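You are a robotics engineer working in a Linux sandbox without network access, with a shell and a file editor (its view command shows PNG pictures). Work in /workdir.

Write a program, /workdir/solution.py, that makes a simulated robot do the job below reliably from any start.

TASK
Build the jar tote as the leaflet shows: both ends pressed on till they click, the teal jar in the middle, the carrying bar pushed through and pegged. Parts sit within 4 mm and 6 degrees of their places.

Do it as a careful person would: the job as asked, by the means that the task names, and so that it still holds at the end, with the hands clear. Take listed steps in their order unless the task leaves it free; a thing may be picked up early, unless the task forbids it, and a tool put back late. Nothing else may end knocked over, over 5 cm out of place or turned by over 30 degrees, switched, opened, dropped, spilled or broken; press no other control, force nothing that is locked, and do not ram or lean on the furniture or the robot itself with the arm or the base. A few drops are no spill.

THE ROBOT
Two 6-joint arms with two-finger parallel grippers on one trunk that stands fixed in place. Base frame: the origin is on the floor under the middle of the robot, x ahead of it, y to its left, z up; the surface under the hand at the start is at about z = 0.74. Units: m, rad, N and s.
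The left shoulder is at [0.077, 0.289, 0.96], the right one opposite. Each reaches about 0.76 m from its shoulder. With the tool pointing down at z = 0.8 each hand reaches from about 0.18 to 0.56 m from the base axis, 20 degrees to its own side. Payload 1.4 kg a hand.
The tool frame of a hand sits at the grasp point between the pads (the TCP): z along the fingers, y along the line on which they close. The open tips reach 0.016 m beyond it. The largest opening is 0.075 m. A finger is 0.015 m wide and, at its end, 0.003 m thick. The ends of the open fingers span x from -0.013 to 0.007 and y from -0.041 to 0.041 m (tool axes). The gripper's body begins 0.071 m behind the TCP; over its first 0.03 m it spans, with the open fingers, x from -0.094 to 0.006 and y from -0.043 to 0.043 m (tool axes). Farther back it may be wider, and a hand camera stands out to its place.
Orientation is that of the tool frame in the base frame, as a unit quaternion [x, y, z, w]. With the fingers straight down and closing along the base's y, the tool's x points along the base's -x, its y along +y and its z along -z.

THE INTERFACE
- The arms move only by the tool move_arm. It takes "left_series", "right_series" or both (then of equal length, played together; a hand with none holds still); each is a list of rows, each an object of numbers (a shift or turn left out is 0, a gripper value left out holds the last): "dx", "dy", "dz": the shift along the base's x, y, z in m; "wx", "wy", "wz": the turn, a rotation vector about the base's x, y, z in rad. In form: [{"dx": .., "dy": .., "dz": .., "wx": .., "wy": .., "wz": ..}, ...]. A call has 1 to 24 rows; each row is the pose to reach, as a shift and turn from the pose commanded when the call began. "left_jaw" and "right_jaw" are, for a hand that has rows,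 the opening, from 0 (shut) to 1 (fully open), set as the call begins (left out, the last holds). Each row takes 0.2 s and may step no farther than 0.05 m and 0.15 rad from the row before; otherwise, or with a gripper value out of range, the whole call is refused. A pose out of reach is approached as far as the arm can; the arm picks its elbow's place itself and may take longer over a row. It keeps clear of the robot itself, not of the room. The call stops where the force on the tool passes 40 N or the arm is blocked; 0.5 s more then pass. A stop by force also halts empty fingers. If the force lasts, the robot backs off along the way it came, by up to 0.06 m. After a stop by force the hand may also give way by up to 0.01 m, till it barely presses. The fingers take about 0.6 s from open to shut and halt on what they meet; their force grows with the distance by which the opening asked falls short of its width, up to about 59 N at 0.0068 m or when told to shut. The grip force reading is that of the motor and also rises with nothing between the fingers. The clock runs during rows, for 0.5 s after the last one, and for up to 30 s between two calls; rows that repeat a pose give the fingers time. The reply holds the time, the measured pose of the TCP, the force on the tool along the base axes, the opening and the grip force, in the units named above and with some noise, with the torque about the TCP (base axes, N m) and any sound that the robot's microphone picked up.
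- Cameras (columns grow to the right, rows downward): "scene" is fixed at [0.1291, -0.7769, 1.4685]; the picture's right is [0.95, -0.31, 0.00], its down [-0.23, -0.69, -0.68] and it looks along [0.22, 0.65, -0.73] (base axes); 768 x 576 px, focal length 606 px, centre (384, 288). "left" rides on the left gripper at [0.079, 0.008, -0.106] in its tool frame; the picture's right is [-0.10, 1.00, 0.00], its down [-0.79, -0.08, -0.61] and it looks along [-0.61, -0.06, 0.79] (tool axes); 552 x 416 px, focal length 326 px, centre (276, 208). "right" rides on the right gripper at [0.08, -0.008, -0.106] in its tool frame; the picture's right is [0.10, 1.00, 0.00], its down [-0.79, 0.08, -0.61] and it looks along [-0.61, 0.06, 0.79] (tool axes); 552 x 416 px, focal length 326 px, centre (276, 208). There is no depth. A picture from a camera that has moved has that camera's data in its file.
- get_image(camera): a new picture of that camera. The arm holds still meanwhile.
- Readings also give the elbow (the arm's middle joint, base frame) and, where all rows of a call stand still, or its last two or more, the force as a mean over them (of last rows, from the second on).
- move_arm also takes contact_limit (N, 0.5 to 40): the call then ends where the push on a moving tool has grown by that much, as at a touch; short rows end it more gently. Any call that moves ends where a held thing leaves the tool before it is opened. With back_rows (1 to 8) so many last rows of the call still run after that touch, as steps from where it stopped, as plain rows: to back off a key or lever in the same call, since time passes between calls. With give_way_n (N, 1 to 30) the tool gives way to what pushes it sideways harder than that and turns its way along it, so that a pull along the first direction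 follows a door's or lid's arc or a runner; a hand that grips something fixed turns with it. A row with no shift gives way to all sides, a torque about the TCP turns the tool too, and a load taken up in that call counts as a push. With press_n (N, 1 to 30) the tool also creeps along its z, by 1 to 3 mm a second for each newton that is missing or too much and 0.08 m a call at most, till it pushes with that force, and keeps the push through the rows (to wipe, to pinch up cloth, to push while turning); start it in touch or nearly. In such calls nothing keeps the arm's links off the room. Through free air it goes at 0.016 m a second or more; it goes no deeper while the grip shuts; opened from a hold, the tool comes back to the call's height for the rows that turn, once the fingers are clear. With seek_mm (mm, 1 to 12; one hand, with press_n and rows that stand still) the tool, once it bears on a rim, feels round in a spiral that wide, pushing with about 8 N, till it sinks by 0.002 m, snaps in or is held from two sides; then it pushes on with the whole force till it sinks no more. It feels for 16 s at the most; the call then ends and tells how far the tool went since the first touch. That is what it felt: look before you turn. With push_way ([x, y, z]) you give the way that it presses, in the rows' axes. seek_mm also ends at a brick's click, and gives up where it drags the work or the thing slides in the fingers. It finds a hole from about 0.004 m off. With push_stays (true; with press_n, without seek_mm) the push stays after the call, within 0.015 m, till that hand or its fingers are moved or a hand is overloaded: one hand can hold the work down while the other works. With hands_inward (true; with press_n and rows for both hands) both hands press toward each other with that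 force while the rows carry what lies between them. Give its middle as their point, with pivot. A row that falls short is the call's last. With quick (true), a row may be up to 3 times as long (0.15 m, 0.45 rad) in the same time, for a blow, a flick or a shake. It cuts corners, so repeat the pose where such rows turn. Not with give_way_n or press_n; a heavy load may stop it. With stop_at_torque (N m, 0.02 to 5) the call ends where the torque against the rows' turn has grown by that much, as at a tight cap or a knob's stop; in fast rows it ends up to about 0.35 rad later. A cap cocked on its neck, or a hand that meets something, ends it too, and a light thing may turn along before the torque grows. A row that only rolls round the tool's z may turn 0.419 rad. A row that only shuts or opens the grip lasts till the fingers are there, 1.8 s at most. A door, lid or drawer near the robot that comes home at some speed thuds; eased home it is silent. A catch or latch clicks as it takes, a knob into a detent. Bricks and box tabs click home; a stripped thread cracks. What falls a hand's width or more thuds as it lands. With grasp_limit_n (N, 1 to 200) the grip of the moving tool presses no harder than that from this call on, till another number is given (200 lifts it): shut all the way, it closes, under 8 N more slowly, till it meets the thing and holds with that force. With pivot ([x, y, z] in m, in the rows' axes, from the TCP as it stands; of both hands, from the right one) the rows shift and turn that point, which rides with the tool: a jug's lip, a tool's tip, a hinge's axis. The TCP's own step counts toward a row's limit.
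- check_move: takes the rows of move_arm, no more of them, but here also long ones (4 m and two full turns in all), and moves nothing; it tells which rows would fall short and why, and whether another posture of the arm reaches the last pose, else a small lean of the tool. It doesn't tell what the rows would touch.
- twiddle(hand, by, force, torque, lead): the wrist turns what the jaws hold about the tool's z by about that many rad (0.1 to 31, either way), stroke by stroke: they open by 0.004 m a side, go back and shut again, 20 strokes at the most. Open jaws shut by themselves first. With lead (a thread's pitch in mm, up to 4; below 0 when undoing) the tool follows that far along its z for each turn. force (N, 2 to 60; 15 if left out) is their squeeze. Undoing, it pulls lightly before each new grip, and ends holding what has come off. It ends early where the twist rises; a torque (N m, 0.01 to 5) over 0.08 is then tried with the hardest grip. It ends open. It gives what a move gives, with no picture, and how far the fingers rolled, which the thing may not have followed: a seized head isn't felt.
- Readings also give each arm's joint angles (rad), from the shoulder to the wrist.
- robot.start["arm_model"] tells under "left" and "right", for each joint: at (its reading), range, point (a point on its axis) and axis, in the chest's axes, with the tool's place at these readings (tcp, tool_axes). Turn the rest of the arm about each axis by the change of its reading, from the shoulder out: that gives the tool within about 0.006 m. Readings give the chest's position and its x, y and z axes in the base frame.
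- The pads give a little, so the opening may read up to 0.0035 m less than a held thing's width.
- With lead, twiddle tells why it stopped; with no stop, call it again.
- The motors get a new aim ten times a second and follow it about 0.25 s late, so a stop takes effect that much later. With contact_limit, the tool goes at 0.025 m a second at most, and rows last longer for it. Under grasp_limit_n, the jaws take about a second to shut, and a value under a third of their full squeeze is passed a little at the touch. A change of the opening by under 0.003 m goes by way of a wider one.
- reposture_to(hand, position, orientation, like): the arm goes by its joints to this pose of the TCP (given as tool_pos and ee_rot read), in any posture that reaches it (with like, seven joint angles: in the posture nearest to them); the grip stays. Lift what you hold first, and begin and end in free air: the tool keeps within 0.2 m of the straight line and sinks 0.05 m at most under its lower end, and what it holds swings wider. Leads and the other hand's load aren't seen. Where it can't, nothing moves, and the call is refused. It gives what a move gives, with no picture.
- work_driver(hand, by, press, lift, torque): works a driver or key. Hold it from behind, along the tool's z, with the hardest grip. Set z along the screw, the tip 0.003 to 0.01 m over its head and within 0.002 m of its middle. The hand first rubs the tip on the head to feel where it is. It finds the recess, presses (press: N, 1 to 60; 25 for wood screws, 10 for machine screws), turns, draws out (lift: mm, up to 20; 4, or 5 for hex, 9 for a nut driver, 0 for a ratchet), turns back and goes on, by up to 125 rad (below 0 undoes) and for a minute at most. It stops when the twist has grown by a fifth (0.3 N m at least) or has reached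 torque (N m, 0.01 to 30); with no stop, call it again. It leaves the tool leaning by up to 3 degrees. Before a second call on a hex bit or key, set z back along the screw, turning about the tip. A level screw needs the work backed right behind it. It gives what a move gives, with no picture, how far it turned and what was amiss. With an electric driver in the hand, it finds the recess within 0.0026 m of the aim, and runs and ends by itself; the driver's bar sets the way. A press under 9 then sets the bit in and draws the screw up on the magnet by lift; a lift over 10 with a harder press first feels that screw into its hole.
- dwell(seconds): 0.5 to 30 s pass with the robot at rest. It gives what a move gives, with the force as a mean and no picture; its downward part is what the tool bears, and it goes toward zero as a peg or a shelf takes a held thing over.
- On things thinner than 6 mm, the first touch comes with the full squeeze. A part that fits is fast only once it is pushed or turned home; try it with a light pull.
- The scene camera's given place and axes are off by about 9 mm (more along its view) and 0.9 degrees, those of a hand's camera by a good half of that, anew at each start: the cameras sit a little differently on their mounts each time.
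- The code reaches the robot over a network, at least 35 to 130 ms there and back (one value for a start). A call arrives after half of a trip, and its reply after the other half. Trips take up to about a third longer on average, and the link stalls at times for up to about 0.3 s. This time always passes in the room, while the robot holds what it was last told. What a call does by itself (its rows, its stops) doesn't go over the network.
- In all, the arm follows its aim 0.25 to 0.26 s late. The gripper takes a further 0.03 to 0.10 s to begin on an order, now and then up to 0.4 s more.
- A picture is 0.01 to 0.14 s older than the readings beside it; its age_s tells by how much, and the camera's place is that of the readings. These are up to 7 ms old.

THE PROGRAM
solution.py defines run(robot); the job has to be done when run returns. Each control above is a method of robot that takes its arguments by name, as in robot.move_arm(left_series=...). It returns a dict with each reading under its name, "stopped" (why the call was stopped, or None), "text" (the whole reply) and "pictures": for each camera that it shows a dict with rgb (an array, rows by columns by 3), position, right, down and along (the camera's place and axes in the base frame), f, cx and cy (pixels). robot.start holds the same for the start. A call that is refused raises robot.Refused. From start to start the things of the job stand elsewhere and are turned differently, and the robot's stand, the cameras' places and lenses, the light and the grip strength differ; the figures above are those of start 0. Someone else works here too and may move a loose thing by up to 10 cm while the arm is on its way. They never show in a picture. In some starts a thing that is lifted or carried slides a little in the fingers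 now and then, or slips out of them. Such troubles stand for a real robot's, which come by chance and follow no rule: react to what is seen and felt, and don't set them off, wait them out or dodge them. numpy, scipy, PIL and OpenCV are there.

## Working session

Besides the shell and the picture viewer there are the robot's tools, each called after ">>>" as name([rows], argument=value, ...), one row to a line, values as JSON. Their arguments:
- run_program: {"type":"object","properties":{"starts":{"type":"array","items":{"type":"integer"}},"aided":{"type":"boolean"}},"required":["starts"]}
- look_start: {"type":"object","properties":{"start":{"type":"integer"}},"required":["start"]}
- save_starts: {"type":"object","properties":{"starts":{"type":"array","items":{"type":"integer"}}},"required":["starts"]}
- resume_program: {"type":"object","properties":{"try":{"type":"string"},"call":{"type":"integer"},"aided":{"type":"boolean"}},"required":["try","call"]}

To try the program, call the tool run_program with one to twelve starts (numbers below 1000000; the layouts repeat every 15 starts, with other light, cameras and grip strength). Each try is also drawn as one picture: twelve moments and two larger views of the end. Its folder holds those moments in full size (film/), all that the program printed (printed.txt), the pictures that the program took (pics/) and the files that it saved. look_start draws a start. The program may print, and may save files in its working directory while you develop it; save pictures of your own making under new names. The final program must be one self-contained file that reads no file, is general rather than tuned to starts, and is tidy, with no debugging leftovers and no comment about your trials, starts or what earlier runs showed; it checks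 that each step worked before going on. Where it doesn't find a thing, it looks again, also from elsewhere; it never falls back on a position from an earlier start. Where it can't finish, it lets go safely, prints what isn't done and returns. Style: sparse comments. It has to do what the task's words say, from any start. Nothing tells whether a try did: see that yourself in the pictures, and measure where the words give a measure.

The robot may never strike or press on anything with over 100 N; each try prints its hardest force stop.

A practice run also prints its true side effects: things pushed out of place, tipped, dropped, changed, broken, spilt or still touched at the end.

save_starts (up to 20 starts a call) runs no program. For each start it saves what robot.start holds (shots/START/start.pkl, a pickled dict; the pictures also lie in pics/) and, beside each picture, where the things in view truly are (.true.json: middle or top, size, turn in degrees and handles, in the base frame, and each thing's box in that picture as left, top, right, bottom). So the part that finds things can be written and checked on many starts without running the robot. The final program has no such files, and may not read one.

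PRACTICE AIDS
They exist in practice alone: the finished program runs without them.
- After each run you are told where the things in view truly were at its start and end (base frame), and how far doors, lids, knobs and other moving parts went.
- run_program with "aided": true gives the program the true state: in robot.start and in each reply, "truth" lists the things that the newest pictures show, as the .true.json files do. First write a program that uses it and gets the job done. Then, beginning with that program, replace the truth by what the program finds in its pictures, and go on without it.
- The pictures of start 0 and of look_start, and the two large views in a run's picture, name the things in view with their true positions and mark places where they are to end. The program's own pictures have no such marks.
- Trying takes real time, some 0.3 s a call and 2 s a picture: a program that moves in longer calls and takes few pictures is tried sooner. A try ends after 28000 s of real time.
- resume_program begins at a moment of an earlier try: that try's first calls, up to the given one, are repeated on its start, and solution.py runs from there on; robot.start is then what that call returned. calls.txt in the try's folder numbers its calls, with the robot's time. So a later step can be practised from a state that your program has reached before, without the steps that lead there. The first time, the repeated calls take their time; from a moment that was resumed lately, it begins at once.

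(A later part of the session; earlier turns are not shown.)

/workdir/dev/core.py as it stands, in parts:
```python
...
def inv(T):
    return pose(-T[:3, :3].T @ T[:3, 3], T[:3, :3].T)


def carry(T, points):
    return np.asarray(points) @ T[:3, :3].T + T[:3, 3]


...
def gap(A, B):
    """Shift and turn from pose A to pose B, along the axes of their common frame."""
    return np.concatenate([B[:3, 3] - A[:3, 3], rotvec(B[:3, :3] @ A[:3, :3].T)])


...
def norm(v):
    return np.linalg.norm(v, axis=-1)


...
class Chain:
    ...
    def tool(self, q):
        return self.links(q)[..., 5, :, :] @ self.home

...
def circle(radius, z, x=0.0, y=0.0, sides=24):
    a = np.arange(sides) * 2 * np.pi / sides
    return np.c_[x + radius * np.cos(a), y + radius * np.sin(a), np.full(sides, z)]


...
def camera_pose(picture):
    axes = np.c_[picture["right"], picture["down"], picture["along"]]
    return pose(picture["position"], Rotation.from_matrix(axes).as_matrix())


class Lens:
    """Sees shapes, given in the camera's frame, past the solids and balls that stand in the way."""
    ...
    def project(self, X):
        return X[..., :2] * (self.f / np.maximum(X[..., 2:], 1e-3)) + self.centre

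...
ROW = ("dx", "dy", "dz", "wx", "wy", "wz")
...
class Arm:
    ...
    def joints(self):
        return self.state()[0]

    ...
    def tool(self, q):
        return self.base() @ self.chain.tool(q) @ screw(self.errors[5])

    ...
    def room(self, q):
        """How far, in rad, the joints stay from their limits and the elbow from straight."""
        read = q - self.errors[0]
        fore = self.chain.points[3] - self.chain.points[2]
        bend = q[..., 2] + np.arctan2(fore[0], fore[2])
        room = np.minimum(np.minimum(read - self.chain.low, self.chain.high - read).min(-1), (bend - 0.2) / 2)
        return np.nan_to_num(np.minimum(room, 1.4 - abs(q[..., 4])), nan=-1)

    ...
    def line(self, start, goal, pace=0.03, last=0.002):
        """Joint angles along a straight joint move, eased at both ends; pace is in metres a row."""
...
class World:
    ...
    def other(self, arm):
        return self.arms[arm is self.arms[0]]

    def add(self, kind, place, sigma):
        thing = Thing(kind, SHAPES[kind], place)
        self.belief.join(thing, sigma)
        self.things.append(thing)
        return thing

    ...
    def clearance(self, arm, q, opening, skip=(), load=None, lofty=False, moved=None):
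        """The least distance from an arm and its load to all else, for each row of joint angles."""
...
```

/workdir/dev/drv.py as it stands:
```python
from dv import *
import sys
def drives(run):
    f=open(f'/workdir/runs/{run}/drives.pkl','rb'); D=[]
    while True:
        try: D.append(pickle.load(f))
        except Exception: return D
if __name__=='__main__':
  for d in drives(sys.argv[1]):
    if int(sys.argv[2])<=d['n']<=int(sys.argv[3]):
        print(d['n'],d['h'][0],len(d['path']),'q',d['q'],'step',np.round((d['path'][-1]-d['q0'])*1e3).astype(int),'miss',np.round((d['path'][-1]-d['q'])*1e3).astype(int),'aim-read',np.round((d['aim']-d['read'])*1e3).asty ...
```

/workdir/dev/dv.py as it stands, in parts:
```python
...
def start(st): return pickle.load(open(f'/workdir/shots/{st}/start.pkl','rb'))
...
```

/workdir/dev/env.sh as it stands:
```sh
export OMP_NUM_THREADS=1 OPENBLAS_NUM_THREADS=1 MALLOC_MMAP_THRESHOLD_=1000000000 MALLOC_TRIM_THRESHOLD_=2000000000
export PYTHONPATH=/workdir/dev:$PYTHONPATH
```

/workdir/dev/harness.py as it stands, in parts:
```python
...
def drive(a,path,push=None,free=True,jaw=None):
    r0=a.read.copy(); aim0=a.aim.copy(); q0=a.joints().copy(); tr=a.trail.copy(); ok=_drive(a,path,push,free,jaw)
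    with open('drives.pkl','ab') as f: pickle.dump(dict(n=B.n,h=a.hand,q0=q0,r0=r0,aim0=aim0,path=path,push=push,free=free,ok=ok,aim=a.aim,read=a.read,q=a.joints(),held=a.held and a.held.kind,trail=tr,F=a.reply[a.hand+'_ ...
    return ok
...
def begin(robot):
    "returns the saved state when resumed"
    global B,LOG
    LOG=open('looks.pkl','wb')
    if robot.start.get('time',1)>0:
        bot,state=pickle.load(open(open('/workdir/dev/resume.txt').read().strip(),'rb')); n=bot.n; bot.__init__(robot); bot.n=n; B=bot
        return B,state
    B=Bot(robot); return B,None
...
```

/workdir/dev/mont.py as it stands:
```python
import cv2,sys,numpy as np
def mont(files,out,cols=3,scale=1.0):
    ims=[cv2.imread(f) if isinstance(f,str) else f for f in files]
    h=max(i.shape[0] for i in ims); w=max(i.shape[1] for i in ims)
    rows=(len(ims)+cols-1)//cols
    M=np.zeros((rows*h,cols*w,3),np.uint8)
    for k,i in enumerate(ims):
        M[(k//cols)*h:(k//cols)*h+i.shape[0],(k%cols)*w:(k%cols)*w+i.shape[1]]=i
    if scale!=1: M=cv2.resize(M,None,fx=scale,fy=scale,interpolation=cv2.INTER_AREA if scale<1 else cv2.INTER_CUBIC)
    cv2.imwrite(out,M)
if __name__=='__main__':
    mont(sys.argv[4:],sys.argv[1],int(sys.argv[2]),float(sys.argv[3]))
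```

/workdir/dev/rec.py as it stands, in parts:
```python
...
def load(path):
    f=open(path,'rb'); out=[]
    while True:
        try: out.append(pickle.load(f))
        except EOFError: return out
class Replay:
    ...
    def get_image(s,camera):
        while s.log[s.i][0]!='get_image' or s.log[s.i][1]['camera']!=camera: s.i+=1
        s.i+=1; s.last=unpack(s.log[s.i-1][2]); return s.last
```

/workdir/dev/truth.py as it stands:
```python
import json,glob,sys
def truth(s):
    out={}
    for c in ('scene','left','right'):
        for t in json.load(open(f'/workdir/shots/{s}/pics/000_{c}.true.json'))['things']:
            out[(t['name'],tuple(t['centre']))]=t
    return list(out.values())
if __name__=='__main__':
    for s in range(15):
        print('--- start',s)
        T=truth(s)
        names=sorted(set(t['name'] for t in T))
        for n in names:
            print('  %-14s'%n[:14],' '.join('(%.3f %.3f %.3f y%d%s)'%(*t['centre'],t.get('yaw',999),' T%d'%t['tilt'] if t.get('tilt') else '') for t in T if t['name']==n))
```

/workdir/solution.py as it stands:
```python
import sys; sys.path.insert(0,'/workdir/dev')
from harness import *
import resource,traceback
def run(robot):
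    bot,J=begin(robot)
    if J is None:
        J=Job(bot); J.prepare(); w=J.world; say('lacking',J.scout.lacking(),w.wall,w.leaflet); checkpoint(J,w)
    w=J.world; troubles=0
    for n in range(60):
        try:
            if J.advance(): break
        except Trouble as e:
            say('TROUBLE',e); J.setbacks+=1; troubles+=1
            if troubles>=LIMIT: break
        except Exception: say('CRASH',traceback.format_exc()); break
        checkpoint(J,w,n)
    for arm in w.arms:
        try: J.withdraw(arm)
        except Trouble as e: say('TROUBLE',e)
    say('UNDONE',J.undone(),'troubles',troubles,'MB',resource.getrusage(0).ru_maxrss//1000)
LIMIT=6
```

```bash
cd /workdir/dev; . ./env.sh; cat > t_p.py <<'E'
from dv import *
import sys,harness
from drv import drives
run,ck,n=sys.argv[1],sys.argv[2],int(sys.argv[3])
B,J=pickle.load(open(f'/workdir/runs/{run}/ck{ck}.pkl','rb')); w=J.world
for d in drives(run):
    arm=w.arms[d['h']=='right']
    if d['n']==n:
        print(d['h'],'other',w.other(arm).joints(),'aim0',d['aim0'],'read0',d['r0'],'read',d['read'])
        for q,T in zip(d['path'],arm.tool(d['path'])): print(q,(T[:3,3]*1e3).round(),'room %.2f'%arm.room(q),'clear %.0f'%(1e3*w.clearance(arm,q[None],arm.opening)[0]))
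    elif int(ck)<d['n']<n: arm.read=d['read']; arm.now=None
E
python t_p.py 024_start4 200 205; python t_p.py 024_start12 281 283;  sed -n 200,206p ../runs/024_start4/calls.txt; sed -n 280,286p ../runs/024_start12/calls.txt
```

```text
right other [-0.   -0.34  0.44 -0.49  0.    0.  ] aim0 [-1.2  -0.19  0.51 -0.82 -0.39  0.23] read0 [ 0.05 -0.41  0.35 -0.04  0.4  -0.51] read [ 0.32  0.52 -0.55 -0.04  0.65 -0.16]
[ 0.05 -0.4   0.35 -0.01  0.38 -0.5 ] [ 194. -213. 1053.] room 0.01 clear 35
[ 0.06 -0.37  0.33 -0.03  0.37 -0.47] [ 200. -213. 1053.] room 0.02 clear 35
[ 0.07 -0.34  0.31 -0.04  0.37 -0.44] [ 207. -213. 1053.] room 0.03 clear 35
[ 0.09 -0.29  0.27 -0.06  0.36 -0.38] [ 222. -213. 1051.] room 0.06 clear 35
[ 0.11 -0.22  0.23 -0.09  0.34 -0.3 ] [ 240. -213. 1048.] room 0.09 clear 35
[ 0.14 -0.15  0.18 -0.13  0.33 -0.23] [ 259. -211. 1045.] room 0.12 clear 35
[ 0.16 -0.09  0.13 -0.16  0.31 -0.15] [ 278. -208. 1040.] room 0.15 clear 35
[ 0.18 -0.02  0.09 -0.19  0.3  -0.08] [ 297. -205. 1034.] room 0.18 clear 35
[ 0.21  0.04  0.04 -0.22  0.28 -0.  ] [ 316. -201. 1028.] room 0.21 clear 35
[ 0.23  0.11 -0.   -0.25  0.27  0.07] [ 336. -195. 1020.] room 0.24 clear 35
[ 0.25  0.18 -0.05 -0.28  0.25  0.14] [ 355. -189. 1012.] room 0.27 clear 35
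[ 0.28  0.24 -0.09 -0.31  0.24  0.22] [ 374. -182. 1002.] room 0.30 clear 35
[ 0.3   0.31 -0.14 -0.34  0.22  0.29] [ 393. -174.  992.] room 0.34 clear 35
[ 0.32  0.37 -0.19 -0.37  0.21  0.37] [ 412. -165.  980.] room 0.37 clear 35
[ 0.35  0.44 -0.23 -0.41  0.19  0.44] [ 429. -155.  968.] room 0.40 clear 35
[ 0.37  0.51 -0.28 -0.44  0.18  0.52] [ 447. -144.  955.] room 0.43 clear 35
[ 0.39  0.57 -0.32 -0.47  0.16  0.59] [ 463. -133.  941.] room 0.40 clear 35
[ 0.42  0.64 -0.37 -0.5   0.15  0.67] [ 479. -120.  927.] room 0.38 clear 35
[ 0.44  0.7  -0.42 -0.53  0.13  0.74] [ 493. -107.  912.] room 0.36 clear 35
[ 0.46  0.77 -0.46 -0.56  0.12  0.82] [507. -94. 896.] room 0.33 clear 35
[ 0.49  0.84 -0.51 -0.59  0.1   0.89] [519. -80. 879.] room 0.31 clear 35
[ 0.51  0.9  -0.55 -0.62  0.09  0.97] [530. -66. 862.] room 0.29 clear 35
[ 0.53  0.96 -0.6  -0.65  0.07  1.04] [539. -52. 846.] room 0.27 clear 35
[ 0.55  1.   -0.62 -0.67  0.06  1.08] [544. -43. 836.] room 0.25 clear 35
[ 0.55  1.02 -0.64 -0.68  0.06  1.1 ] [547. -38. 830.] room 0.25 clear 35
[ 0.56  1.04 -0.65 -0.69  0.06  1.12] [548. -36. 827.] room 0.24 clear 35
[ 0.56  1.04 -0.65 -0.69  0.05  1.12] [549. -34. 825.] room 0.24 clear 35
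[ 0.56  1.05 -0.65 -0.69  0.05  1.13] [550. -33. 823.] room 0.24 clear 35
left other [ 0.83  0.41  0.42 -1.51  0.24  0.28] aim0 [-0.17  0.68 -0.14 -0.36 -0.63 -0.25] read0 [ 0.11  0.52  0.28 -0.51 -0.98  0.35] read [ 0.18  0.1  -0.04 -0.04 -0.45 -0.29]
[ 0.11  0.51  0.29 -0.5  -0.93  0.36] [359. 188. 917.] room 0.47 clear 38
[ 0.1   0.49  0.29 -0.5  -0.9   0.35] [356. 189. 919.] room 0.48 clear 38
[ 0.1   0.45  0.3  -0.5  -0.86  0.33] [353. 192. 922.] room 0.48 clear 38
[ 0.09  0.38  0.31 -0.5  -0.79  0.31] [348. 197. 927.] room 0.48 clear 38
[ 0.08  0.32  0.32 -0.5  -0.72  0.28] [343. 204. 933.] room 0.48 clear 38
[ 0.07  0.25  0.34 -0.5  -0.65  0.25] [339. 211. 938.] room 0.48 clear 38
[ 0.07  0.19  0.35 -0.5  -0.58  0.22] [334. 218. 944.] room 0.48 clear 38
[ 0.06  0.12  0.36 -0.5  -0.51  0.2 ] [330. 227. 950.] room 0.48 clear 38
[ 0.05  0.06  0.37 -0.5  -0.44  0.17] [326. 235. 956.] room 0.48 clear 38
[ 0.04 -0.01  0.39 -0.5  -0.37  0.14] [323. 245. 963.] room 0.48 clear 38
[ 0.03 -0.07  0.4  -0.5  -0.3   0.11] [319. 255. 971.] room 0.48 clear 38
[ 0.03 -0.14  0.41 -0.5  -0.23  0.09] [315. 265. 979.] room 0.48 clear 38
[ 0.02 -0.21  0.42 -0.5  -0.16  0.06] [310. 275. 988.] room 0.48 clear 38
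[ 0.01 -0.27  0.43 -0.5  -0.09  0.03] [306. 286. 997.] room 0.48 clear 38
[ 0.01 -0.3   0.44 -0.5  -0.05  0.02] [ 303.  292. 1002.] room 0.48 clear 38
[ 0.   -0.33  0.45 -0.5  -0.03  0.01] [ 301.  295. 1005.] room 0.48 clear 38
[ 0.   -0.34  0.45 -0.5  -0.01  0.  ] [ 300.  297. 1007.] room 0.48 clear 38
[ 0.   -0.35  0.45 -0.5  -0.    0.  ] [ 299.  299. 1008.] room 0.48 clear 38
[ 0.   -0.35  0.45 -0.5   0.    0.  ] [ 299.  299. 1009.] room 0.48 clear 38
200 389.6 s get_image
201 395.7 s move_arm
202 399.1 s move_arm
203 403.7 s move_arm
204 405.6 s move_arm
205 406.4 s move_arm
206 406.6 s get_image
280 563.6 s get_image
281 564.2 s get_image
282 569.7 s move_arm
283 571.1 s move_arm
284 575.8 s move_arm
285 578.0 s move_arm
286 578.1 s get_image
```

```bash
cd /workdir/dev; . ./env.sh; cat > t_miss.py <<'E'
from dv import *
import sys,glob
from drv import drives
for run in sys.argv[1:]:
    seen=set()
    for d in drives(run):
        m=abs(d['path'][-1]-d['q']).max()
        if m>.045 and d['free'] and d['h'] not in seen:
            seen.add(d['h']); print(run,d['n'],d['h'],len(d['path']),'from',d['q0'],'to',d['path'][-1],'got',d['q'],'max',d['path'].max(0),'min',d['path'].min(0))
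E
python t_miss.py $(cd ../runs; ls -d 024_* 023_*)
```

```text
023_start3 415 left 10 from [-0.98  0.88  0.53 -2.95  1.04 -1.55] to [-0.98  0.75  0.55 -2.85  1.04 -1.55] got [-0.98  0.79  0.56 -2.79  1.02 -1.53] max [-0.98  0.87  0.55 -2.85  1.04 -1.55] min [-0.98  0.75  0.53 -2.95  1.04 -1.55]
023_start8 353 left 10 from [-1.05  0.88  0.58 -3.    1.11 -1.56] to [-1.05  0.75  0.61 -2.9   1.1  -1.56] got [-1.05  0.78  0.61 -2.83  1.08 -1.54] max [-1.05  0.86  0.61 -2.9   1.11 -1.56] min [-1.05  0.75  0.58 -2.99  1.1  -1.56]
024_start12 238 left 42 from [ 0.03  0.13  0.54 -0.66 -0.61  0.89] to [-0.98 -0.37  1.07 -0.91  0.19 -1.92] got [-0.14 -0.25  0.79 -0.48 -0.36 -0.04] max [ 0.25  0.1   1.07 -0.33  0.19  0.87] min [-0.98 -0.37  0.56 -0.91 -0.6  -1.92]
024_start12 245 right 6 from [ 0.87  0.55  0.29 -1.51  0.21  0.22] to [ 0.87  0.56  0.31 -1.55  0.21  0.23] got [ 0.86  0.55  0.3  -1.45  0.2   0.24] max [ 0.87  0.56  0.31 -1.51  0.21  0.23] min [ 0.87  0.55  0.29 -1.55  0.21  0.22]
024_start4 120 right 46 from [-0.8  -0.35  0.45 -0.5   0.    0.  ] to [ 1.48  0.16  0.43 -0.69 -0.84 -1.44] got [ 1.48 -0.19  0.44 -0.56 -0.26 -1.44] max [ 1.48  0.16  0.45 -0.5   0.   -0.01] min [-0.79 -0.35  0.43 -0.69 -0.84 -1.44]
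024_start9 339 left 41 from [-0.   -0.35  0.45 -0.49 -0.   -0.  ] to [-1.61  0.16  0.65 -1.93  1.01 -1.59] got [-1.7   0.02  0.64 -1.72  1.09 -1.51] max [-0.02  0.16  0.68 -0.5   1.11 -0.02] min [-1.72 -0.34  0.45 -1.93  0.01 -1.59]
024_start9 557 right 43 from [-0.51  0.89 -0.42 -0.45 -0.01 -1.73] to [ 0.42  0.32 -0.09 -0.21 -0.    0.53] got [ 0.44  0.29 -0.04 -0.23 -0.03  0.52] max [ 0.42  0.86 -0.09 -0.21 -0.    0.53] min [-0.52  0.32 -0.42 -0.43 -0.01 -1.72]
```

```bash
cd /workdir/dev; . ./env.sh; cat > t_q.py <<'E'
from dv import *
from drv import drives
for run,n in (('024_start4',120),('024_start12',238),('024_start9',339),('024_start9',352),('024_start9',557)):
    last={}
    for d in drives(run):
        if d['n']<n: last[d['h']]=d
        if d['n']==n or (n==352 and d['n']==350): print(run,n,d['h'],{h:np.round(e['read'],3).tolist() for h,e in last.items()},np.round(d['path'][-1],3).tolist())
E
python t_q.py; grep -v -E "  (near|seen|high|in|hover|view) " ../runs/024_start9/live.txt | awk -F'[[ ]' '$2>=322 && $2<=375' | cut -c1-230
cat > x_self.py <<'E'
import sys; sys.path.insert(0,'/workdir/dev')
from harness import *
def run(robot):
    bot,_=begin(robot); w=World(bot); L,R=w.arms
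    def to(a,q):
        a.drive(a.line(a.joints(),np.array(q)),free=False); print(a.hand,np.array(q),a.joints(),a.reply['stopped'],[l for l in a.reply['text'].split('\n') if l.split(':')[0] not in a.reply],[k for k in a.reply if not k.startswith(('left','right','chest'))])
    def check(a,q):
        o=a.chain.tool(a.aim); path=np.linspace(a.joints(),q,7)[1:]
        r=bot.r.check_move(**{a.hand+'_series':[dict(zip(ROW,map(float,gap(o,T)))) for T in a.chain.tool(path)]}); print('CHECK',{k:v for k,v in r.items() if k!='pictures'})
    to(L,L.rest); to(R,R.rest)
    check(R,np.array([1.48,.16,.43,-.69,-.84,-1.44])); check(R,np.array([0.3,0,.43,-.69,0,0]))
    to(L,[0.5,-.35,.45,-.5,0,0])
    to(R,[1.48,-.35,.3,-.69,-.84,-1.44]); to(R,[1.48,.1,.3,-.69,-.84,-1.44]); R.aim=R.read; to(R,R.rest)
    check(L,np.array([-0.98,-0.37,1.07,-0.91,0.19,-1.92]))
    to(L,[-0.98,-0.37,1.07,-0.91,0.19,-1.92])
E
cp x_self.py ../solution.py
```

```text
024_start4 120 right {'left': [-0.864, 0.56, -0.016, -0.502, 0.277, 1.719], 'right': [-0.806, -0.357, 0.449, -0.533, 0.025, -0.007]} [1.477, 0.16, 0.434, -0.695, -0.838, -1.44]
024_start12 238 left {'left': [0.038, 0.125, 0.528, -0.672, -0.633, 0.879], 'right': [0.868, 0.54, 0.301, -1.474, 0.187, 0.181]} [-0.98, -0.371, 1.07, -0.914, 0.194, -1.917]
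024_start9 339 left {'left': [0.005, -0.346, 0.439, -0.54, -0.021, -0.06], 'right': [0.472, -0.159, 0.39, -0.759, 0.4, -0.193]} [-1.612, 0.16, 0.651, -1.933, 1.014, -1.593]
024_start9 352 left {'left': [-1.634, 0.198, 0.715, -2.02, 1.019, -1.605], 'right': [0.472, -0.159, 0.39, -0.759, 0.4, -0.193]} [-1.611, 0.247, 0.7, -2.051, 1.012, -1.581]
024_start9 557 right {'left': [-0.013, -0.396, 0.466, -0.591, 0.02, -0.048], 'right': [-0.514, 0.863, -0.415, -0.431, 0.024, -1.73]} [0.423, 0.317, -0.09, -0.206, -0.001, 0.534]
[323 t613 c75] look right flo+*0.82/0.5/997 bar+1.03/0.8/21 jar+*0.92/0.4/82
[323 t613 c75] left [ 0.7  0.1 -0.   0.2 -0.1 -0. ] 0 True
[323 t613 c75] == checkpoint 19
[323 t613 c77] plan bar's first end 7.71 right [30.  0.  2.] [ 0.26  0.   -0.97] tip 0
[325 t619 c77] look right flo+0.89/0.9/160 bar+*0.99/0.9/172
[325 t619 c77] confirm [ 0.5 -0.1 -0.3  0.1 -0.  -0. ]
[327 t622 c77] look right flo+0.88/0.6/132 bar+*0.98/0.8/198
[327 t622 c77] confirm [ 0.1 -0.1 -0.4  0.1 -0.   0. ]
[330 t626 c77] at grasp [ 0.3 -0.2  1.3 -0.   0.1 -0.1]
[331 t628 c77] width 0.015
[333 t630 c78] look right flo+1.01/0.9/79 bar+*1.02/0.7/151
[333 t630 c78] hold [ 1.6 -0.1  0.9 -0.   0.2 -0. ]
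[333 t630 c78] == checkpoint 20
[333 t630 c78] pass inf None
[333 t630 c84] TROUBLE no way for the right arm
[333 t630 c84] == checkpoint 21
[333 t630 c85] pass 4.288 [30. -3.  0.]
[336 t644 c85] look right bar+*1.03/0.8/148
[340 t653 c85] look left bar+*0.94/0.7/109
[340 t653 c85] confirm [-0.5 -0.2  0.3  0.4 -0.2  0.2]
[342 t654 c86] look left bar+*0.97/0.7/109
[342 t654 c86] confirm [-0.1  0.6  0.1  0.2 -0.2  0.2]
[347 t667 c86] at grasp [-7.8 18.7 11.  -0.2 -0.3 -0.1]
[348 t669 c86] width 0.0003
[350 t673 c86] TROUBLE the fingers missed the bar
[350 t673 c86] == checkpoint 22
[350 t673 c86] pass 2.668 [30. -3.  0.]
[352 t680 c86]    >> stopped in row 17 (left hand): the arm was blocked (forearm on something outside); the commanded pose is now the measured one {'the left forearm leant on something, up to 49 N': '', 'hardest press of base, tru
[352 t680 c86] TROUBLE the left arm was stopped: stopped in row 17 (left hand): the arm was blocked (forearm on something outside); the commanded pose is now the measured one
[352 t680 c86] == checkpoint 23
[353 t684 c87]    >>  {'the left forearm leant on something, up to 10 N': '', 'hardest press of base, trunk or arm so far': '47 N', 'stops so far': 1} 
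[354 t688 c87]    >>  {'hardest press of base, trunk or arm so far': '47 N', 'stops so far': 1} 
[355 t692 c87]    >>  {'hardest press of base, trunk or arm so far': '47 N', 'stops so far': 1} 
[356 t692 c87] look right bar+*1.01/0.5/150
[357 t695 c87]    >>  {'hardest press of base, trunk or arm so far': '47 N', 'stops so far': 1} 
[358 t696 c87]    >>  {'hardest press of base, trunk or arm so far': '47 N', 'stops so far': 1} 
[359 t699 c87]    >>  {'hardest press of base, trunk or arm so far': '47 N', 'stops so far': 1} 
[359 t699 c87] == checkpoint 24
[359 t699 c87] plan bar's first end 3.511 right [-45.   0.   2.] [ 0.  0. -1.] tip 0
[360 t702 c87]    >>  {'hardest press of base, trunk or arm so far': '47 N', 'stops so far': 1} 
[361 t704 c87]    >>  {'hardest press of base, trunk or arm so far': '47 N', 'stops so far': 1} 
[362 t704 c87] look right flo+0.86/0.8/146 bar+*1.02/0.9/194
[362 t704 c87] confirm [-1.4 -0.4 -0.6  0.7 -0.2 -0.1]
[363 t707 c87]    >>  {'hardest press of base, trunk or arm so far': '47 N', 'stops so far': 1} 
[364 t707 c87] look right flo+0.77/0.5/65 bar+*1.01/0.8/195
[364 t707 c87] confirm [-1.2 -0.5 -0.2 -0.   0.1  0.1]
[365 t709 c87]    >>  {'hardest press of base, trunk or arm so far': '47 N', 'stops so far': 1} 
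[365 t709 c87] at grasp [-0.7 -0.5 -1.  -0.2 -0.3  0.1]
[366 t711 c87]    >>  {'hardest press of base, trunk or arm so far': '47 N', 'stops so far': 1} 
[366 t711 c87] width 0.0152
[367 t713 c87]    >>  {'hardest press of base, trunk or arm so far': '47 N', 'stops so far': 1} 
[368 t713 c88] look right flo+0.82/0.7/104 bar+*1.01/0.7/142
[368 t713 c88] hold [-0.8 -0.1 -1.6 -0.1  0.4  0. ]
[368 t713 c88] == checkpoint 25
[369 t719 c89]    >>  {'hardest press of base, trunk or arm so far': '47 N', 'stops so far': 1} 
[370 t722 c89]    >>  {'hardest press of base, trunk or arm so far': '47 N', 'stops so far': 1} 
[371 t722 c89] look right flo?* bar+*1.01/0.8/141 end?* end?*
[372 t724 c89]    >>  {'hardest press of base, trunk or arm so far': '47 N', 'stops so far': 1} 
[373 t724 c89] look right flo?* bar+*1.03/0.8/141 end?* end?*
[373 t724 c90] watch 92 [0.92 1.03 1.07 1.09]
[374 t730 c90]    >>  {'hardest press of base, trunk or arm so far': '47 N', 'stops so far': 1} 
[375 t734 c90]    >>  {'hardest press of base, trunk or arm so far': '47 N', 'stops so far': 1} 
```

>>> run_program(starts=[4], aided=true)

```text
start 4: the program ran to its end; ended at 40 s after 14 calls; force stops 0; side effects: none; picture: runs/025_start4/film.png
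truly, at the start (base frame, m): tote floor middle [0.384, 0.016, 0.751], turned -128.0 degrees; turned peg middle [0.266, -0.309, 0.766], turned 137.0 degrees; turned peg middle [0.273, -0.195, 0.766], turned 57.0 degrees; side slat middle [0.551, 0.039, 0.754], turned -83.0 degrees; side slat middle [0.596, 0.052, 0.754], turned -90.0 degrees; side slat middle [0.301, 0.316, 0.754], turned -82.0 degrees; side slat middle [0.417, 0.303, 0.754], turned -93.0 degrees; painted jar middle [0.51, -0.255, 0.77], turned -29.0 degrees; painted jar middle [0.327, -0.214, 0.77], turned -10.0 degrees; painted jar middle [0.406, -0.233, 0.77], turned -2.0 degrees; carrying bar middle [0.45, -0.146, 0.748], turned -1.0 degrees; tote end middle [0.521, 0.389, 0.833], turned -92.0 degrees; tote end middle [0.519, 0.319, 0.833], turned -92.0 degrees; peg block middle [0.345, -0.305, 0.754], turned -90.0 degrees; slotted stand middle [0.52, 0.354, 0.758], turned -92.0 degrees
truly, at the end (base frame, m): tote floor middle [0.384, 0.016, 0.751], turned -128.0 degrees; turned peg middle [0.273, -0.195, 0.766], turned 57.0 degrees; side slat middle [0.551, 0.039, 0.754], turned -83.0 degrees; side slat middle [0.596, 0.052, 0.754], turned -90.0 degrees; side slat middle [0.301, 0.316, 0.754], turned -82.0 degrees; side slat middle [0.417, 0.303, 0.754], turned -93.0 degrees; painted jar middle [0.51, -0.255, 0.77], turned -29.0 degrees; painted jar middle [0.327, -0.214, 0.77], turned -10.0 degrees; painted jar middle [0.406, -0.233, 0.77], turned -2.0 degrees; carrying bar middle [0.45, -0.146, 0.748], turned -1.0 degrees; tote end middle [0.521, 0.389, 0.833], turned -92.0 degrees; tote end middle [0.519, 0.319, 0.833], turned -92.0 degrees; small pink t-shirt middle [0.422, -0.506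, 0.766]; peg block middle [0.345, -0.305, 0.754], turned -90.0 degrees; slotted stand middle [0.52, 0.354, 0.758], turned -92.0 degrees
; another posture of the arm reaches the last pose)', 'truth': [{'name': 'tote floor', 'centre': [0.384, 0.016, 0.751], 'size': [0.26, 0.11, 0.023], 'yaw': -128.0, 'tilt': 0, 'foot_top_z': [0.74, 0.763]}, {'name': 'turned peg', 'centre': [0.266, -0.309, 0.766], 'size': [0.014, 0.014, 0.053], 'yaw': 137.0, 'tilt': 0, 'foot_top_z': [0.74, 0.793]}, {'name': 'turned peg', 'centre': [0.273, -0.195, 0.766], 'size': [0.014, 0.014, 0.053], 'yaw': 57.0, 'tilt': 0, 'foot_top_z': [0.74, 0.793]}, {'name': 'side slat', 'centre': [0.551, 0.039, 0.754], 'size': [0.254, 0.012, 0.028], 'yaw': -83.0, 'tilt': 0, 'foot_top_z': [0.74, 0.768]}, {'name': 'side slat', 'centre': [0.596, 0.052, 0.754], 'size': [0.254, 0.012, 0.028], 'yaw': -90.0, 'tilt': 0, 'foot_top_z': [0.74, 0.768]}, {'name': 'side slat', 'centre': [0.301, 0.316, 0.754], 'size': [0.254, 0.012, 0.028], 'yaw': -82.0, 'tilt': 0, 'foot_top_z': [0.74, 0.768]}, {'name': 'side slat', 'centre': [0.417, 0.303, 0.754], 'size': [0.254, 0.012, 0.028], 'yaw': -93.0, 'tilt': 0, 'foot_top_z': [0.74, 0.768]}, {'name': 'painted jar', 'centre': [0.51, -0.255, 0.77], 'size': [0.05, 0.05, 0.06], 'yaw': -29.0, 'tilt': 0, 'foot_top_z': [0.74, 0.8]}, {'name': 'painted jar', 'centre': [0.327, -0.214, 0.77], 'size': [0.05, 0.05, 0.06], 'yaw': -10.0, 'tilt': 0, 'foot_top_z': [0.74, 0.8]}, {'name': 'painted jar', 'centre': [0.406, -0.233, 0.77], 'size': [0.05, 0.05, 0.06], 'yaw': -2.0, 'tilt': 0, 'foot_top_z': [0.74, 0.8]}, {'name': 'carrying bar', 'centre': [0.45, -0.146, 0.748], 'size': [0.294, 0.016, 0.016], 'yaw': -1.0, 'tilt': 0, 'foot_top_z': [0.74, 0.756]}, {'name': 'tote end', 'centre': [0.521, 0.389, 0.833], 'size':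 [0.016, 0.11, 0.171], 'yaw': -92.0, 'tilt': 0, 'foot_top_z': [0.748, 0.919]}, {'name': 'tote end', 'centre': [0.519, 0.319, 0.833], 'size': [0.016, 0.11, 0.171], 'yaw': -92.0, 'tilt': 0, 'foot_top_z': [0.748, 0.919]}, {'name': 'small pink t-shirt', 'centre': [0.422, -0.506, 0.766], 'corners': [[0.456, -0.396, 0.748], [0.311, -0.471, 0.745], [0.36, -0.585, 0.771], [0.521, -0.597, 0.747]], 'top_z': 0.813}, {'name': 'peg block', 'centre': [0.345, -0.305, 0.754], 'size': [0.045, 0.1, 0.028], 'yaw': -90.0, 'tilt': 0, 'foot_top_z': [0.74, 0.768]}, {'name': 'slotted stand', 'centre': [0.52, 0.354, 0.758], 'size': [0.13, 0.13, 0.036], 'yaw': -92.0, 'tilt': 0, 'foot_top_z': [0.74, 0.776]}]}
left [-0.98 -0.37  1.07 -0.91  0.19 -1.92] [-0.98 -0.37  1.07 -0.91  0.19 -1.92] None [] ['stopped', 'text', 'time', 'truth', 'pictures']
```

```bash
cd /workdir; sed "s/, 'truth'.*//" runs/025_start4/printed.txt | cut -c1-900; grep -h "^\[352" runs/024_start9/live.txt | head -1; python3 - <<'E'
import json
print(open('/workdir/runs/025_start4/calls.txt').read()[:400])
E
cd dev; . ./env.sh; python - <<'E'
from dv import *
s=start(4); print(s['arm_model']['left']); print(s['text'][:1500])
E
```

```text
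left [ 0.   -0.35  0.45 -0.5   0.    0.  ] [-0.   -0.35  0.45 -0.5   0.    0.  ] None [] ['stopped', 'text', 'time'
right [-0.8  -0.35  0.45 -0.5   0.    0.  ] [-0.8  -0.35  0.46 -0.5   0.01  0.  ] None [] ['stopped', 'text', 'time'
CHECK {'stopped': None, 'text': 'every row is in reach', 'every row is in reach': ''
CHECK {'stopped': None, 'text': 'every row is in reach', 'every row is in reach': ''
left [ 0.5  -0.35  0.45 -0.5   0.    0.  ] [ 0.5  -0.36  0.46 -0.51 -0.   -0.  ] None [] ['stopped', 'text', 'time'
right [ 1.48 -0.35  0.3  -0.69 -0.84 -1.44] [ 1.48 -0.34  0.3  -0.69 -0.84 -1.44] None [] ['stopped', 'text', 'time'
right [ 1.48  0.1   0.3  -0.69 -0.84 -1.44] [ 1.48  0.09  0.31 -0.7  -0.83 -1.44] None [] ['stopped', 'text', 'time'
right [-0.8  -0.35  0.45 -0.5   0.    0.  ] [-0.79 -0.34  0.46 -0.51 -0.02 -0.  ] None [] ['stopped', 'text', 'time'
CHECK {'stopped': None, 'text': 'left hand would fall short: row 6 (row 6: joint 6 at its end (1 is at the shoulder); short by 0.021 m and 1.937 rad; another posture of the arm reaches the last pose)', 'left hand would fall short': 'row 6 (row 6: joint 6 at its end (1 is at the shoulder); short by 0.021 m and 1.937 rad; another posture of the arm reaches the last pose)'
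left [-0.98 -0.37  1.07 -0.91  0.19 -1.92] [-0.98 -0.37  1.07 -0.91  0.19 -1.92] None [] ['stopped', 'text', 'time'
[352 t680 c86]    >> stopped in row 17 (left hand): the arm was blocked (forearm on something outside); the commanded pose is now the measured one {'the left forearm leant on something, up to 49 N': '', 'hardest press of base, trunk or arm so far': '47 N', 'stops so far': 1, 'stopped in row 17 (left hand)': 'the arm was blocked (forearm on something outside); the commanded pose is now the measured one'} 
1 3.0 s move_arm
2 7.7 s move_arm
3 9.3 s move_arm
4 9.4 s check_move
5 9.5 s check_move
6 12.6 s move_arm
7 17.2 s move_arm
8 20.4 s move_arm
9 23.3 s move_arm
10 27.9 s move_arm
11 31.1 s move_arm
12 31.2 s check_move
13 35.8 s move_arm
14 39.6 s move_arm

{'at': [0.23213, 0.16144, 0.0, 1.62647, 1.35106, 1.5605, 0.23265], 'range': [[-2.58309, 3.01942], [-1.53589, 2.05949], [0.0, 0.0], [0.03491, 3.05433], [-1.53589, 1.53589], [0.03491, 3.10669], [-2.05949, 2.05949]], 'point': [[0.06, 0.3, -0.0409], [0.0795, 0.2954, 0.0], [0.0795, 0.2954, 0.0], [0.1207, 0.2856, 0.2606], [0.3661, 0.2276, 0.2664], [0.4048, 0.2185, 0.1925], [0.3664, 0.2272, 0.1571]], 'axis': [[0.0, 0.0, -1.0], [0.2301, 0.9732, 0.0], [0.0, 0.0, 0.0], [0.2301, 0.9732, 0.0], [0.2301, 0.9732, 0.0], [0.9732, -0.2301, 0.0027], [-0.0003, 0.0106, 0.9999]], 'slides': [False, False, False, False, False, False, False], 'tcp': [0.3224, 0.2258, 0.0261], 'tool_axes': [[-1.0, -0.0004, -0.0003], [-0.0004, 0.9999, -0.0106], [0.0003, -0.0106, -0.9999]]}
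time: 0.0
left_tool_pos: [0.3224, 0.2257, 0.986]
left_ee_rot: [0.0, 1.0, -0.005, 0.0]
left_force: [-0.6, 0.1, 0.7]
left_wrist_torque: [0.0, 0.01, 0.04]
left_grip_width: 0.0752
left_grasp_force: 0.1
left_joint angles: [0.232, 0.161, 0.0, 1.627, 1.351, 1.56, 0.232]
left_elbow: [0.1206, 0.2858, 1.2223]
right_tool_pos: [0.2684, -0.053, 0.9585]
right_ee_rot: [-0.002, 1.0, 0.0, 0.003]
right_force: [0.4, 0.8, 0.2]
right_wrist_torque: [0.02, 0.01, -0.01]
right_grip_width: 0.075
right_grasp_force: 0.1
right_joint angles: [0.778, 0.307, 0.0, 1.553, 1.276, 1.576, 0.773]
right_elbow: [0.1329, -0.2304, 1.2125]
chest position: [-0.0001, 0.0001, 0.9599]
chest axes: [[1.0, 0.0, 0.0], [0.0, 1.0, 0.0], [0.0, 0.0, 1.0]]
```

View /workdir/runs/024_start9/film.png

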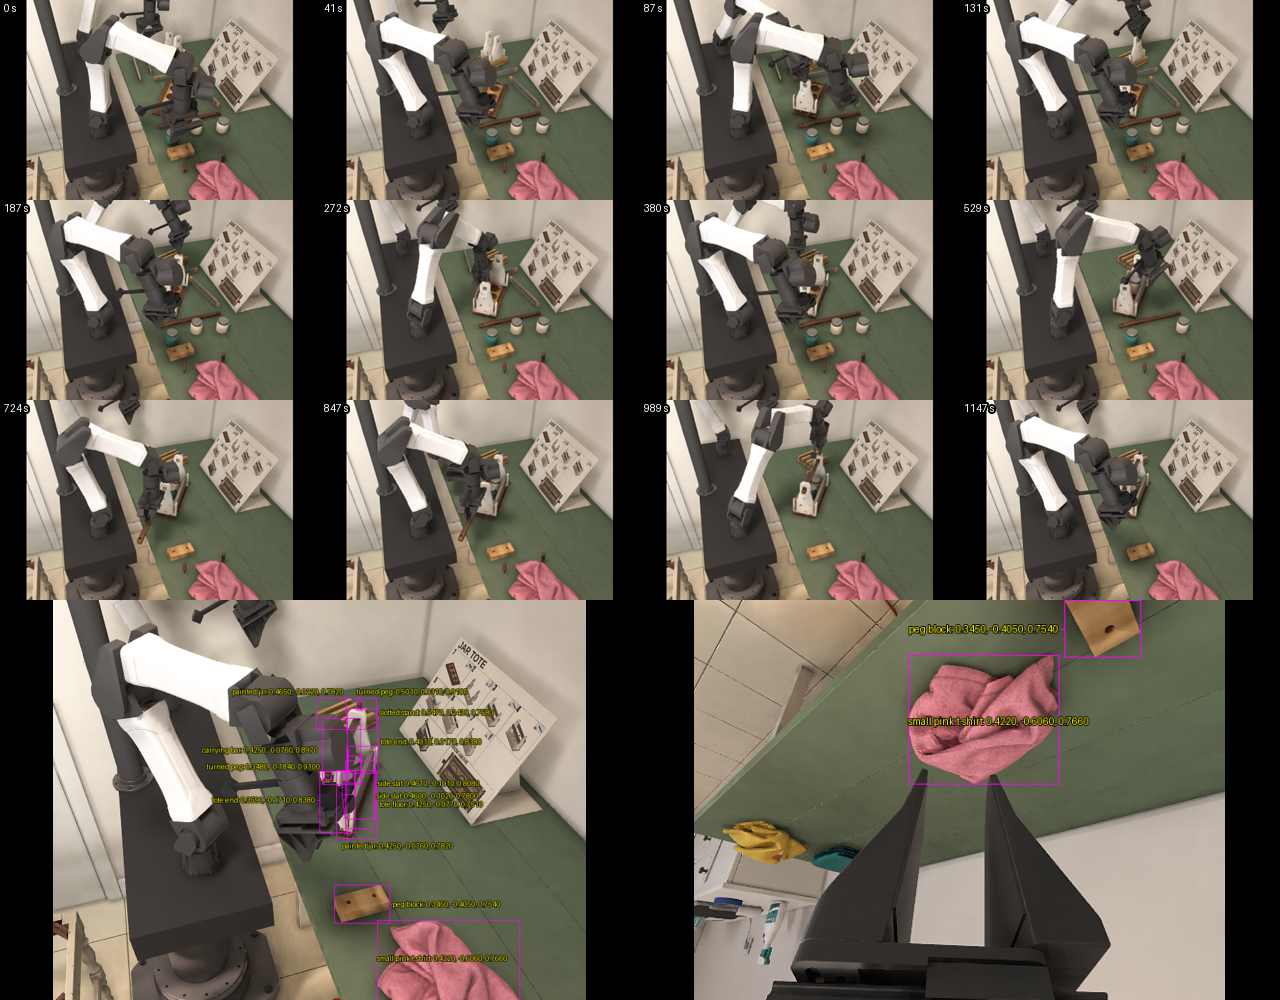

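```bash
cd /workdir/dev; . ./env.sh; cat > x_self.py <<'E'
import sys; sys.path.insert(0,'/workdir/dev')
from harness import *
def run(robot):
    bot,_=begin(robot); w=World(bot); L,R=w.arms
    def to(a,q,show=True):
        path=a.line(a.joints(),np.array(q))
        for i in range(0,len(path),10):
            a.drive(path[i:i+10],free=False); ex=[l for l in a.reply['text'].split('\n') if not l.startswith(('left_','right_','chest','time','truth'))]
            if abs(a.joints()-path[i:i+10][-1]).max()>.04 or ex:
                print(a.hand,path[i:i+10][-1],a.joints(),'clear %.0f'%(1e3*w.clearance(a,a.joints()[None],a.opening)[0]),a.reply['stopped'],str(ex)[:400]); a.aim=a.read
                if abs(a.joints()-path[i:i+10][-1]).max()>.04: return
    def shot(a,n):
        p=bot.r.get_image(camera=a.hand)['pictures'][a.hand]; pickle.dump(p,open(n+'.pkl','wb'))
    to(L,L.rest); to(R,R.rest)
    to(L,[-0.864, 0.4, -0.016, -0.502, 0.277, 1.719]); to(L,[-0.864, 0.56, -0.016, -0.502, 0.277, 1.719])
    to(R,[1.48,-.35,.45,-.5,0,-1.44]); to(R,[1.477, 0.16, 0.434, -0.695, -0.838, -1.44]); to(R,[1.48,-.35,.45,-.5,0,-1.44]); to(R,R.rest); to(L,L.rest)
    to(R,[0.868, 0.54, 0.301, -1.474, 0.187, 0.181]); to(L,[0.25,-.2,.7,-.4,-.5,.3]); to(L,[-0.98, -0.371, 1.07, -0.914, 0.194, -1.917]); to(L,L.rest); to(R,R.rest)
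    to(L,[-.5,-.2,.3,-.3,0,0]); shot(L,'a'); to(L,[-.5,-.2,.3,-.1,-.5,1]); shot(L,'b'); to(L,[-.5,-.2,.3,-.1,.6,-1]); shot(L,'c')
E
cp x_self.py ../solution.py; python - <<'E'
from dv import *
ims=[]
for st in (9,4,0):
    p=start(st)['pictures']['scene']; ims.append(p['rgb'][:,:384,::-1])
    v=Lens(p); e=inv(camera_pose(p)); im=np.ascontiguousarray(ims[-1])
    for x in (-.1,-.05,0,.05):
      for y in (-.05,0,.05):
        u=v.project(carry(e,[x,y,.862])); cv2.circle(im,tuple(u.astype(int)),2,(0,255,255) if x or y else (0,0,255),-1)
    for z in np.arange(.862,1.4,.05): cv2.circle(im,tuple(v.project(carry(e,[0,0,z])).astype(int)),2,(0,0,255),-1)
    ims[-1]=im
cv2.imwrite('m1.png',np.hstack(ims))
E
```

```text
(no output)
```

>>> run_program(starts=[4], aided=true)

```text
start 4: the program ran to its end; ended at 101 s after 43 calls; force stops 0; side effects: none; picture: runs/026_start4/film.png
truly, at the start (base frame, m): tote floor middle [0.384, 0.016, 0.751], turned -128.0 degrees; turned peg middle [0.266, -0.309, 0.766], turned 137.0 degrees; turned peg middle [0.273, -0.195, 0.766], turned 57.0 degrees; side slat middle [0.551, 0.039, 0.754], turned -83.0 degrees; side slat middle [0.596, 0.052, 0.754], turned -90.0 degrees; side slat middle [0.301, 0.316, 0.754], turned -82.0 degrees; side slat middle [0.417, 0.303, 0.754], turned -93.0 degrees; painted jar middle [0.51, -0.255, 0.77], turned -29.0 degrees; painted jar middle [0.327, -0.214, 0.77], turned -10.0 degrees; painted jar middle [0.406, -0.233, 0.77], turned -2.0 degrees; carrying bar middle [0.45, -0.146, 0.748], turned -1.0 degrees; tote end middle [0.521, 0.389, 0.833], turned -92.0 degrees; tote end middle [0.519, 0.319, 0.833], turned -92.0 degrees; peg block middle [0.345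, -0.305, 0.754], turned -90.0 degrees; slotted stand middle [0.52, 0.354, 0.758], turned -92.0 degrees
truly, at the end (base frame, m): tote floor middle [0.384, 0.016, 0.751], turned -128.0 degrees; turned peg middle [0.273, -0.195, 0.766], turned 57.0 degrees; side slat middle [0.551, 0.039, 0.754], turned -83.0 degrees; side slat middle [0.596, 0.052, 0.754], turned -90.0 degrees; side slat middle [0.301, 0.316, 0.754], turned -82.0 degrees; side slat middle [0.417, 0.303, 0.754], turned -93.0 degrees; painted jar middle [0.51, -0.255, 0.77], turned -29.0 degrees; painted jar middle [0.327, -0.214, 0.77], turned -10.0 degrees; painted jar middle [0.406, -0.233, 0.77], turned -2.0 degrees; carrying bar middle [0.45, -0.146, 0.748], turned -1.0 degrees; tote end middle [0.521, 0.389, 0.833], turned -92.0 degrees; tote end middle [0.519, 0.319, 0.833], turned -92.0 degrees; small pink t-shirt middle [0.422, -0.506, 0.766]; peg block middle [0.345, -0.305, 0.754], turned -90.0 degrees; slotted stand middle [0.52, 0.354, 0.758], turned -92.0 degrees
 0.25] clear 34 None ["left joints allow a turn about the tool's z of: [2.618, -1.571]"]
left [ 0.25 -0.2   0.7  -0.4  -0.5   0.3 ] [ 0.26 -0.19  0.71 -0.4  -0.5   0.3 ] clear 25 None ["left joints allow a turn about the tool's z of: [2.618, -1.396]"]
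left [-0.12 -0.25  0.82 -0.55 -0.29 -0.37] [ 0.05 -0.21  0.77 -0.47 -0.4  -0.05] clear 38 None ["left hand out of reach, approached as far as the arm can: row 8 (row 8: the arm would meet the robot's body; short by 0.004 m and 0.105 rad)", "left joints allow a turn about the tool's z of: [0.0, -1.745]"]
left [ 0.   -0.35  0.46 -0.5  -0.01 -0.  ] [-0.01 -0.36  0.49 -0.51  0.   -0.  ] clear 38 None ["left joints allow a turn about the tool's z of: [2.269, -2.269]"]
left [ 0.   -0.35  0.45 -0.5   0.   -0.  ] [-0.01 -0.36  0.43 -0.5   0.01  0.01] clear 38 None ["left joints allow a turn about the tool's z of: [2.269, -2.094]"]
right [ 0.16  0.17  0.35 -1.05  0.11  0.11] [ 0.16  0.17  0.37 -1.08  0.11  0.11] clear 39 None ["right joints allow a turn about the tool's z of: [2.269, -1.92]"]
right [-0.69 -0.29  0.44 -0.56  0.01  0.01] [-0.71 -0.29  0.43 -0.55  0.01  0.01] clear 39 None ["right joints allow a turn about the tool's z of: [2.269, -2.094]"]
right [-0.8  -0.35  0.45 -0.5   0.    0.  ] [-0.81 -0.36  0.45 -0.49 -0.    0.  ] clear 39 None ["right joints allow a turn about the tool's z of: [2.269, -2.269]"]
left [-0.49 -0.2   0.3  -0.3   0.    0.  ] [-0.5  -0.21  0.29 -0.29 -0.   -0.  ] clear 37 None ["left joints allow a turn about the tool's z of: [2.094, -2.269]"]
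left [-0.5 -0.2  0.3 -0.3  0.   0. ] [-0.5  -0.19  0.29 -0.3  -0.   -0.  ] clear 37 None ["left joints allow a turn about the tool's z of: [2.269, -2.094]"]
left [-0.5  -0.2   0.3  -0.15 -0.36  0.73] [-0.51 -0.2   0.32 -0.17 -0.37  0.73] clear 37 None ["left joints allow a turn about the tool's z of: [3.142, -1.222]"]
left [-0.5 -0.2  0.3 -0.1 -0.5  1. ] [-0.5  -0.2   0.31 -0.09 -0.51  1.  ] clear 37 None ["left joints allow a turn about the tool's z of: [3.316, -1.047]"]
left [-0.5  -0.2   0.31 -0.09 -0.12  0.3 ] [-0.5  -0.19  0.3  -0.08 -0.13  0.3 ] clear 37 None ["left joints allow a turn about the tool's z of: [2.443, -1.396]"]
left [-0.5  -0.2   0.3  -0.1   0.35 -0.55] [-0.5  -0.2   0.3  -0.1   0.34 -0.57] clear 37 None ["left joints allow a turn about the tool's z of: [1.571, -2.967]"]
left [-0.5 -0.2  0.3 -0.1  0.6 -1. ] [-0.5  -0.2   0.29 -0.12  0.6  -1.02] clear 37 None ["left joints allow a turn about the tool's z of: [0.873, -3.491]"]
```

View /workdir/dev/m1.png

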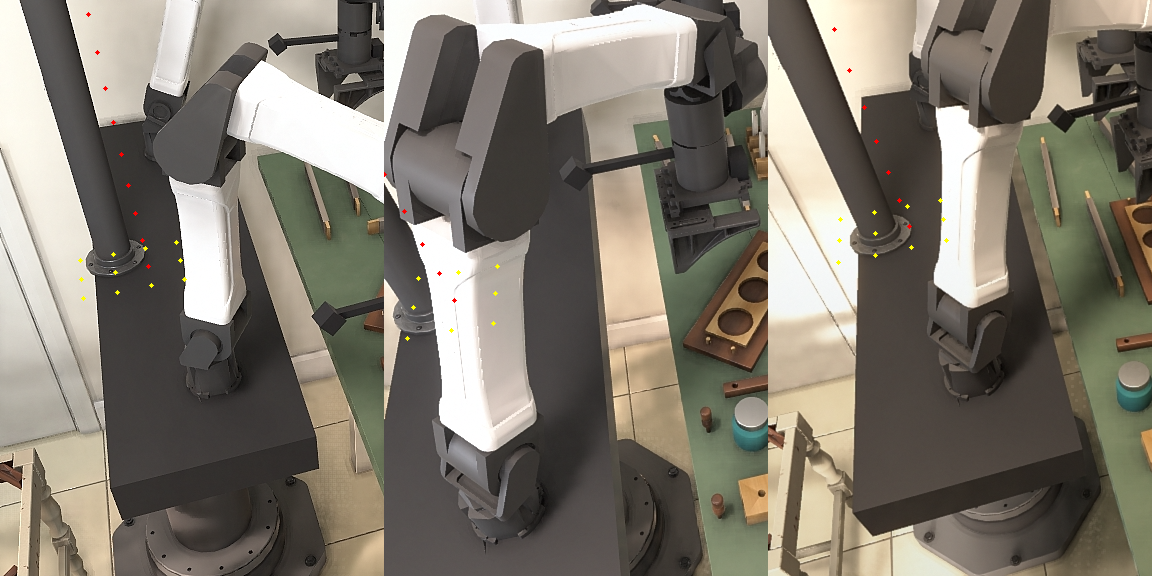

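```bash
cd /workdir/dev; . ./env.sh; grep -E "meet|short" ../runs/026_start4/printed.txt | cut -c1-330; cat > x_self.py <<'E'
import sys; sys.path.insert(0,'/workdir/dev')
from harness import *
def run(robot):
    bot,_=begin(robot); w=World(bot); L,R=w.arms; rng=np.random.default_rng(0); out=[]
    def to(a,q): a.drive(a.line(a.joints(),np.array(q)),free=False)
    def check(a,q):
        o=a.chain.tool(a.aim); path=np.linspace(a.aim,q,25)[1:]; T=a.chain.tool(path); rows=[gap(o,t) for t in T]
        if max(norm(r[3:]) for r in rows)>2.9: return
        try: r=bot.r.check_move(**{a.hand+'_series':[dict(zip(ROW,map(float,x))) for x in rows]})
        except bot.Refused as e: return
        out.append((a.hand,path,w.other(a).read.copy(),a.opening,r['text']))
    to(L,L.rest); to(R,R.rest)
    for a,oq in ((L,None),(R,None),(R,[-0.864, 0.4, -0.016, -0.502, 0.277, 1.719]),(R,[-0.6, 0.2, 0.1, -1.0, -0.3, 0]),(L,[0.868, 0.3, 0.2, -1.2, 0.187, 0.181])):
        b=w.other(a)
        if oq: to(a,a.rest); to(b,oq)
        s=1 if a is R else -1
        for i in range(110):
            q=rng.uniform((-.3,-.6,0 if oq else .3,-1.6,-1.1,-1.9),(1.7,.7,1.35,-.1,1.1,1.9)); q[0]*=s
            if oq: q[0]=s*rng.uniform(.6,1.7); q[2]*=.6
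            check(a,q)
    pickle.dump(out,open('checks.pkl','wb'))
E
cp x_self.py ../solution.py
```

```text
right [ 1.48  0.1   0.44 -0.67 -0.73 -1.44] [ 1.48 -0.15  0.44 -0.56 -0.29 -1.45] clear 39 None ["right hand out of reach, approached as far as the arm can: row 7 (row 7: the arm would meet the robot's body; short by 0.021 m and 0.105 rad)", "right joints allow a turn about the tool's z of: [0.0, -1.92]"]
left [-0.12 -0.25  0.82 -0.55 -0.29 -0.37] [ 0.05 -0.21  0.77 -0.47 -0.4  -0.05] clear 38 None ["left hand out of reach, approached as far as the arm can: row 8 (row 8: the arm would meet the robot's body; short by 0.004 m and 0.105 rad)", "left joints allow a turn about the tool's z of: [0.0, -1.745]"]
```

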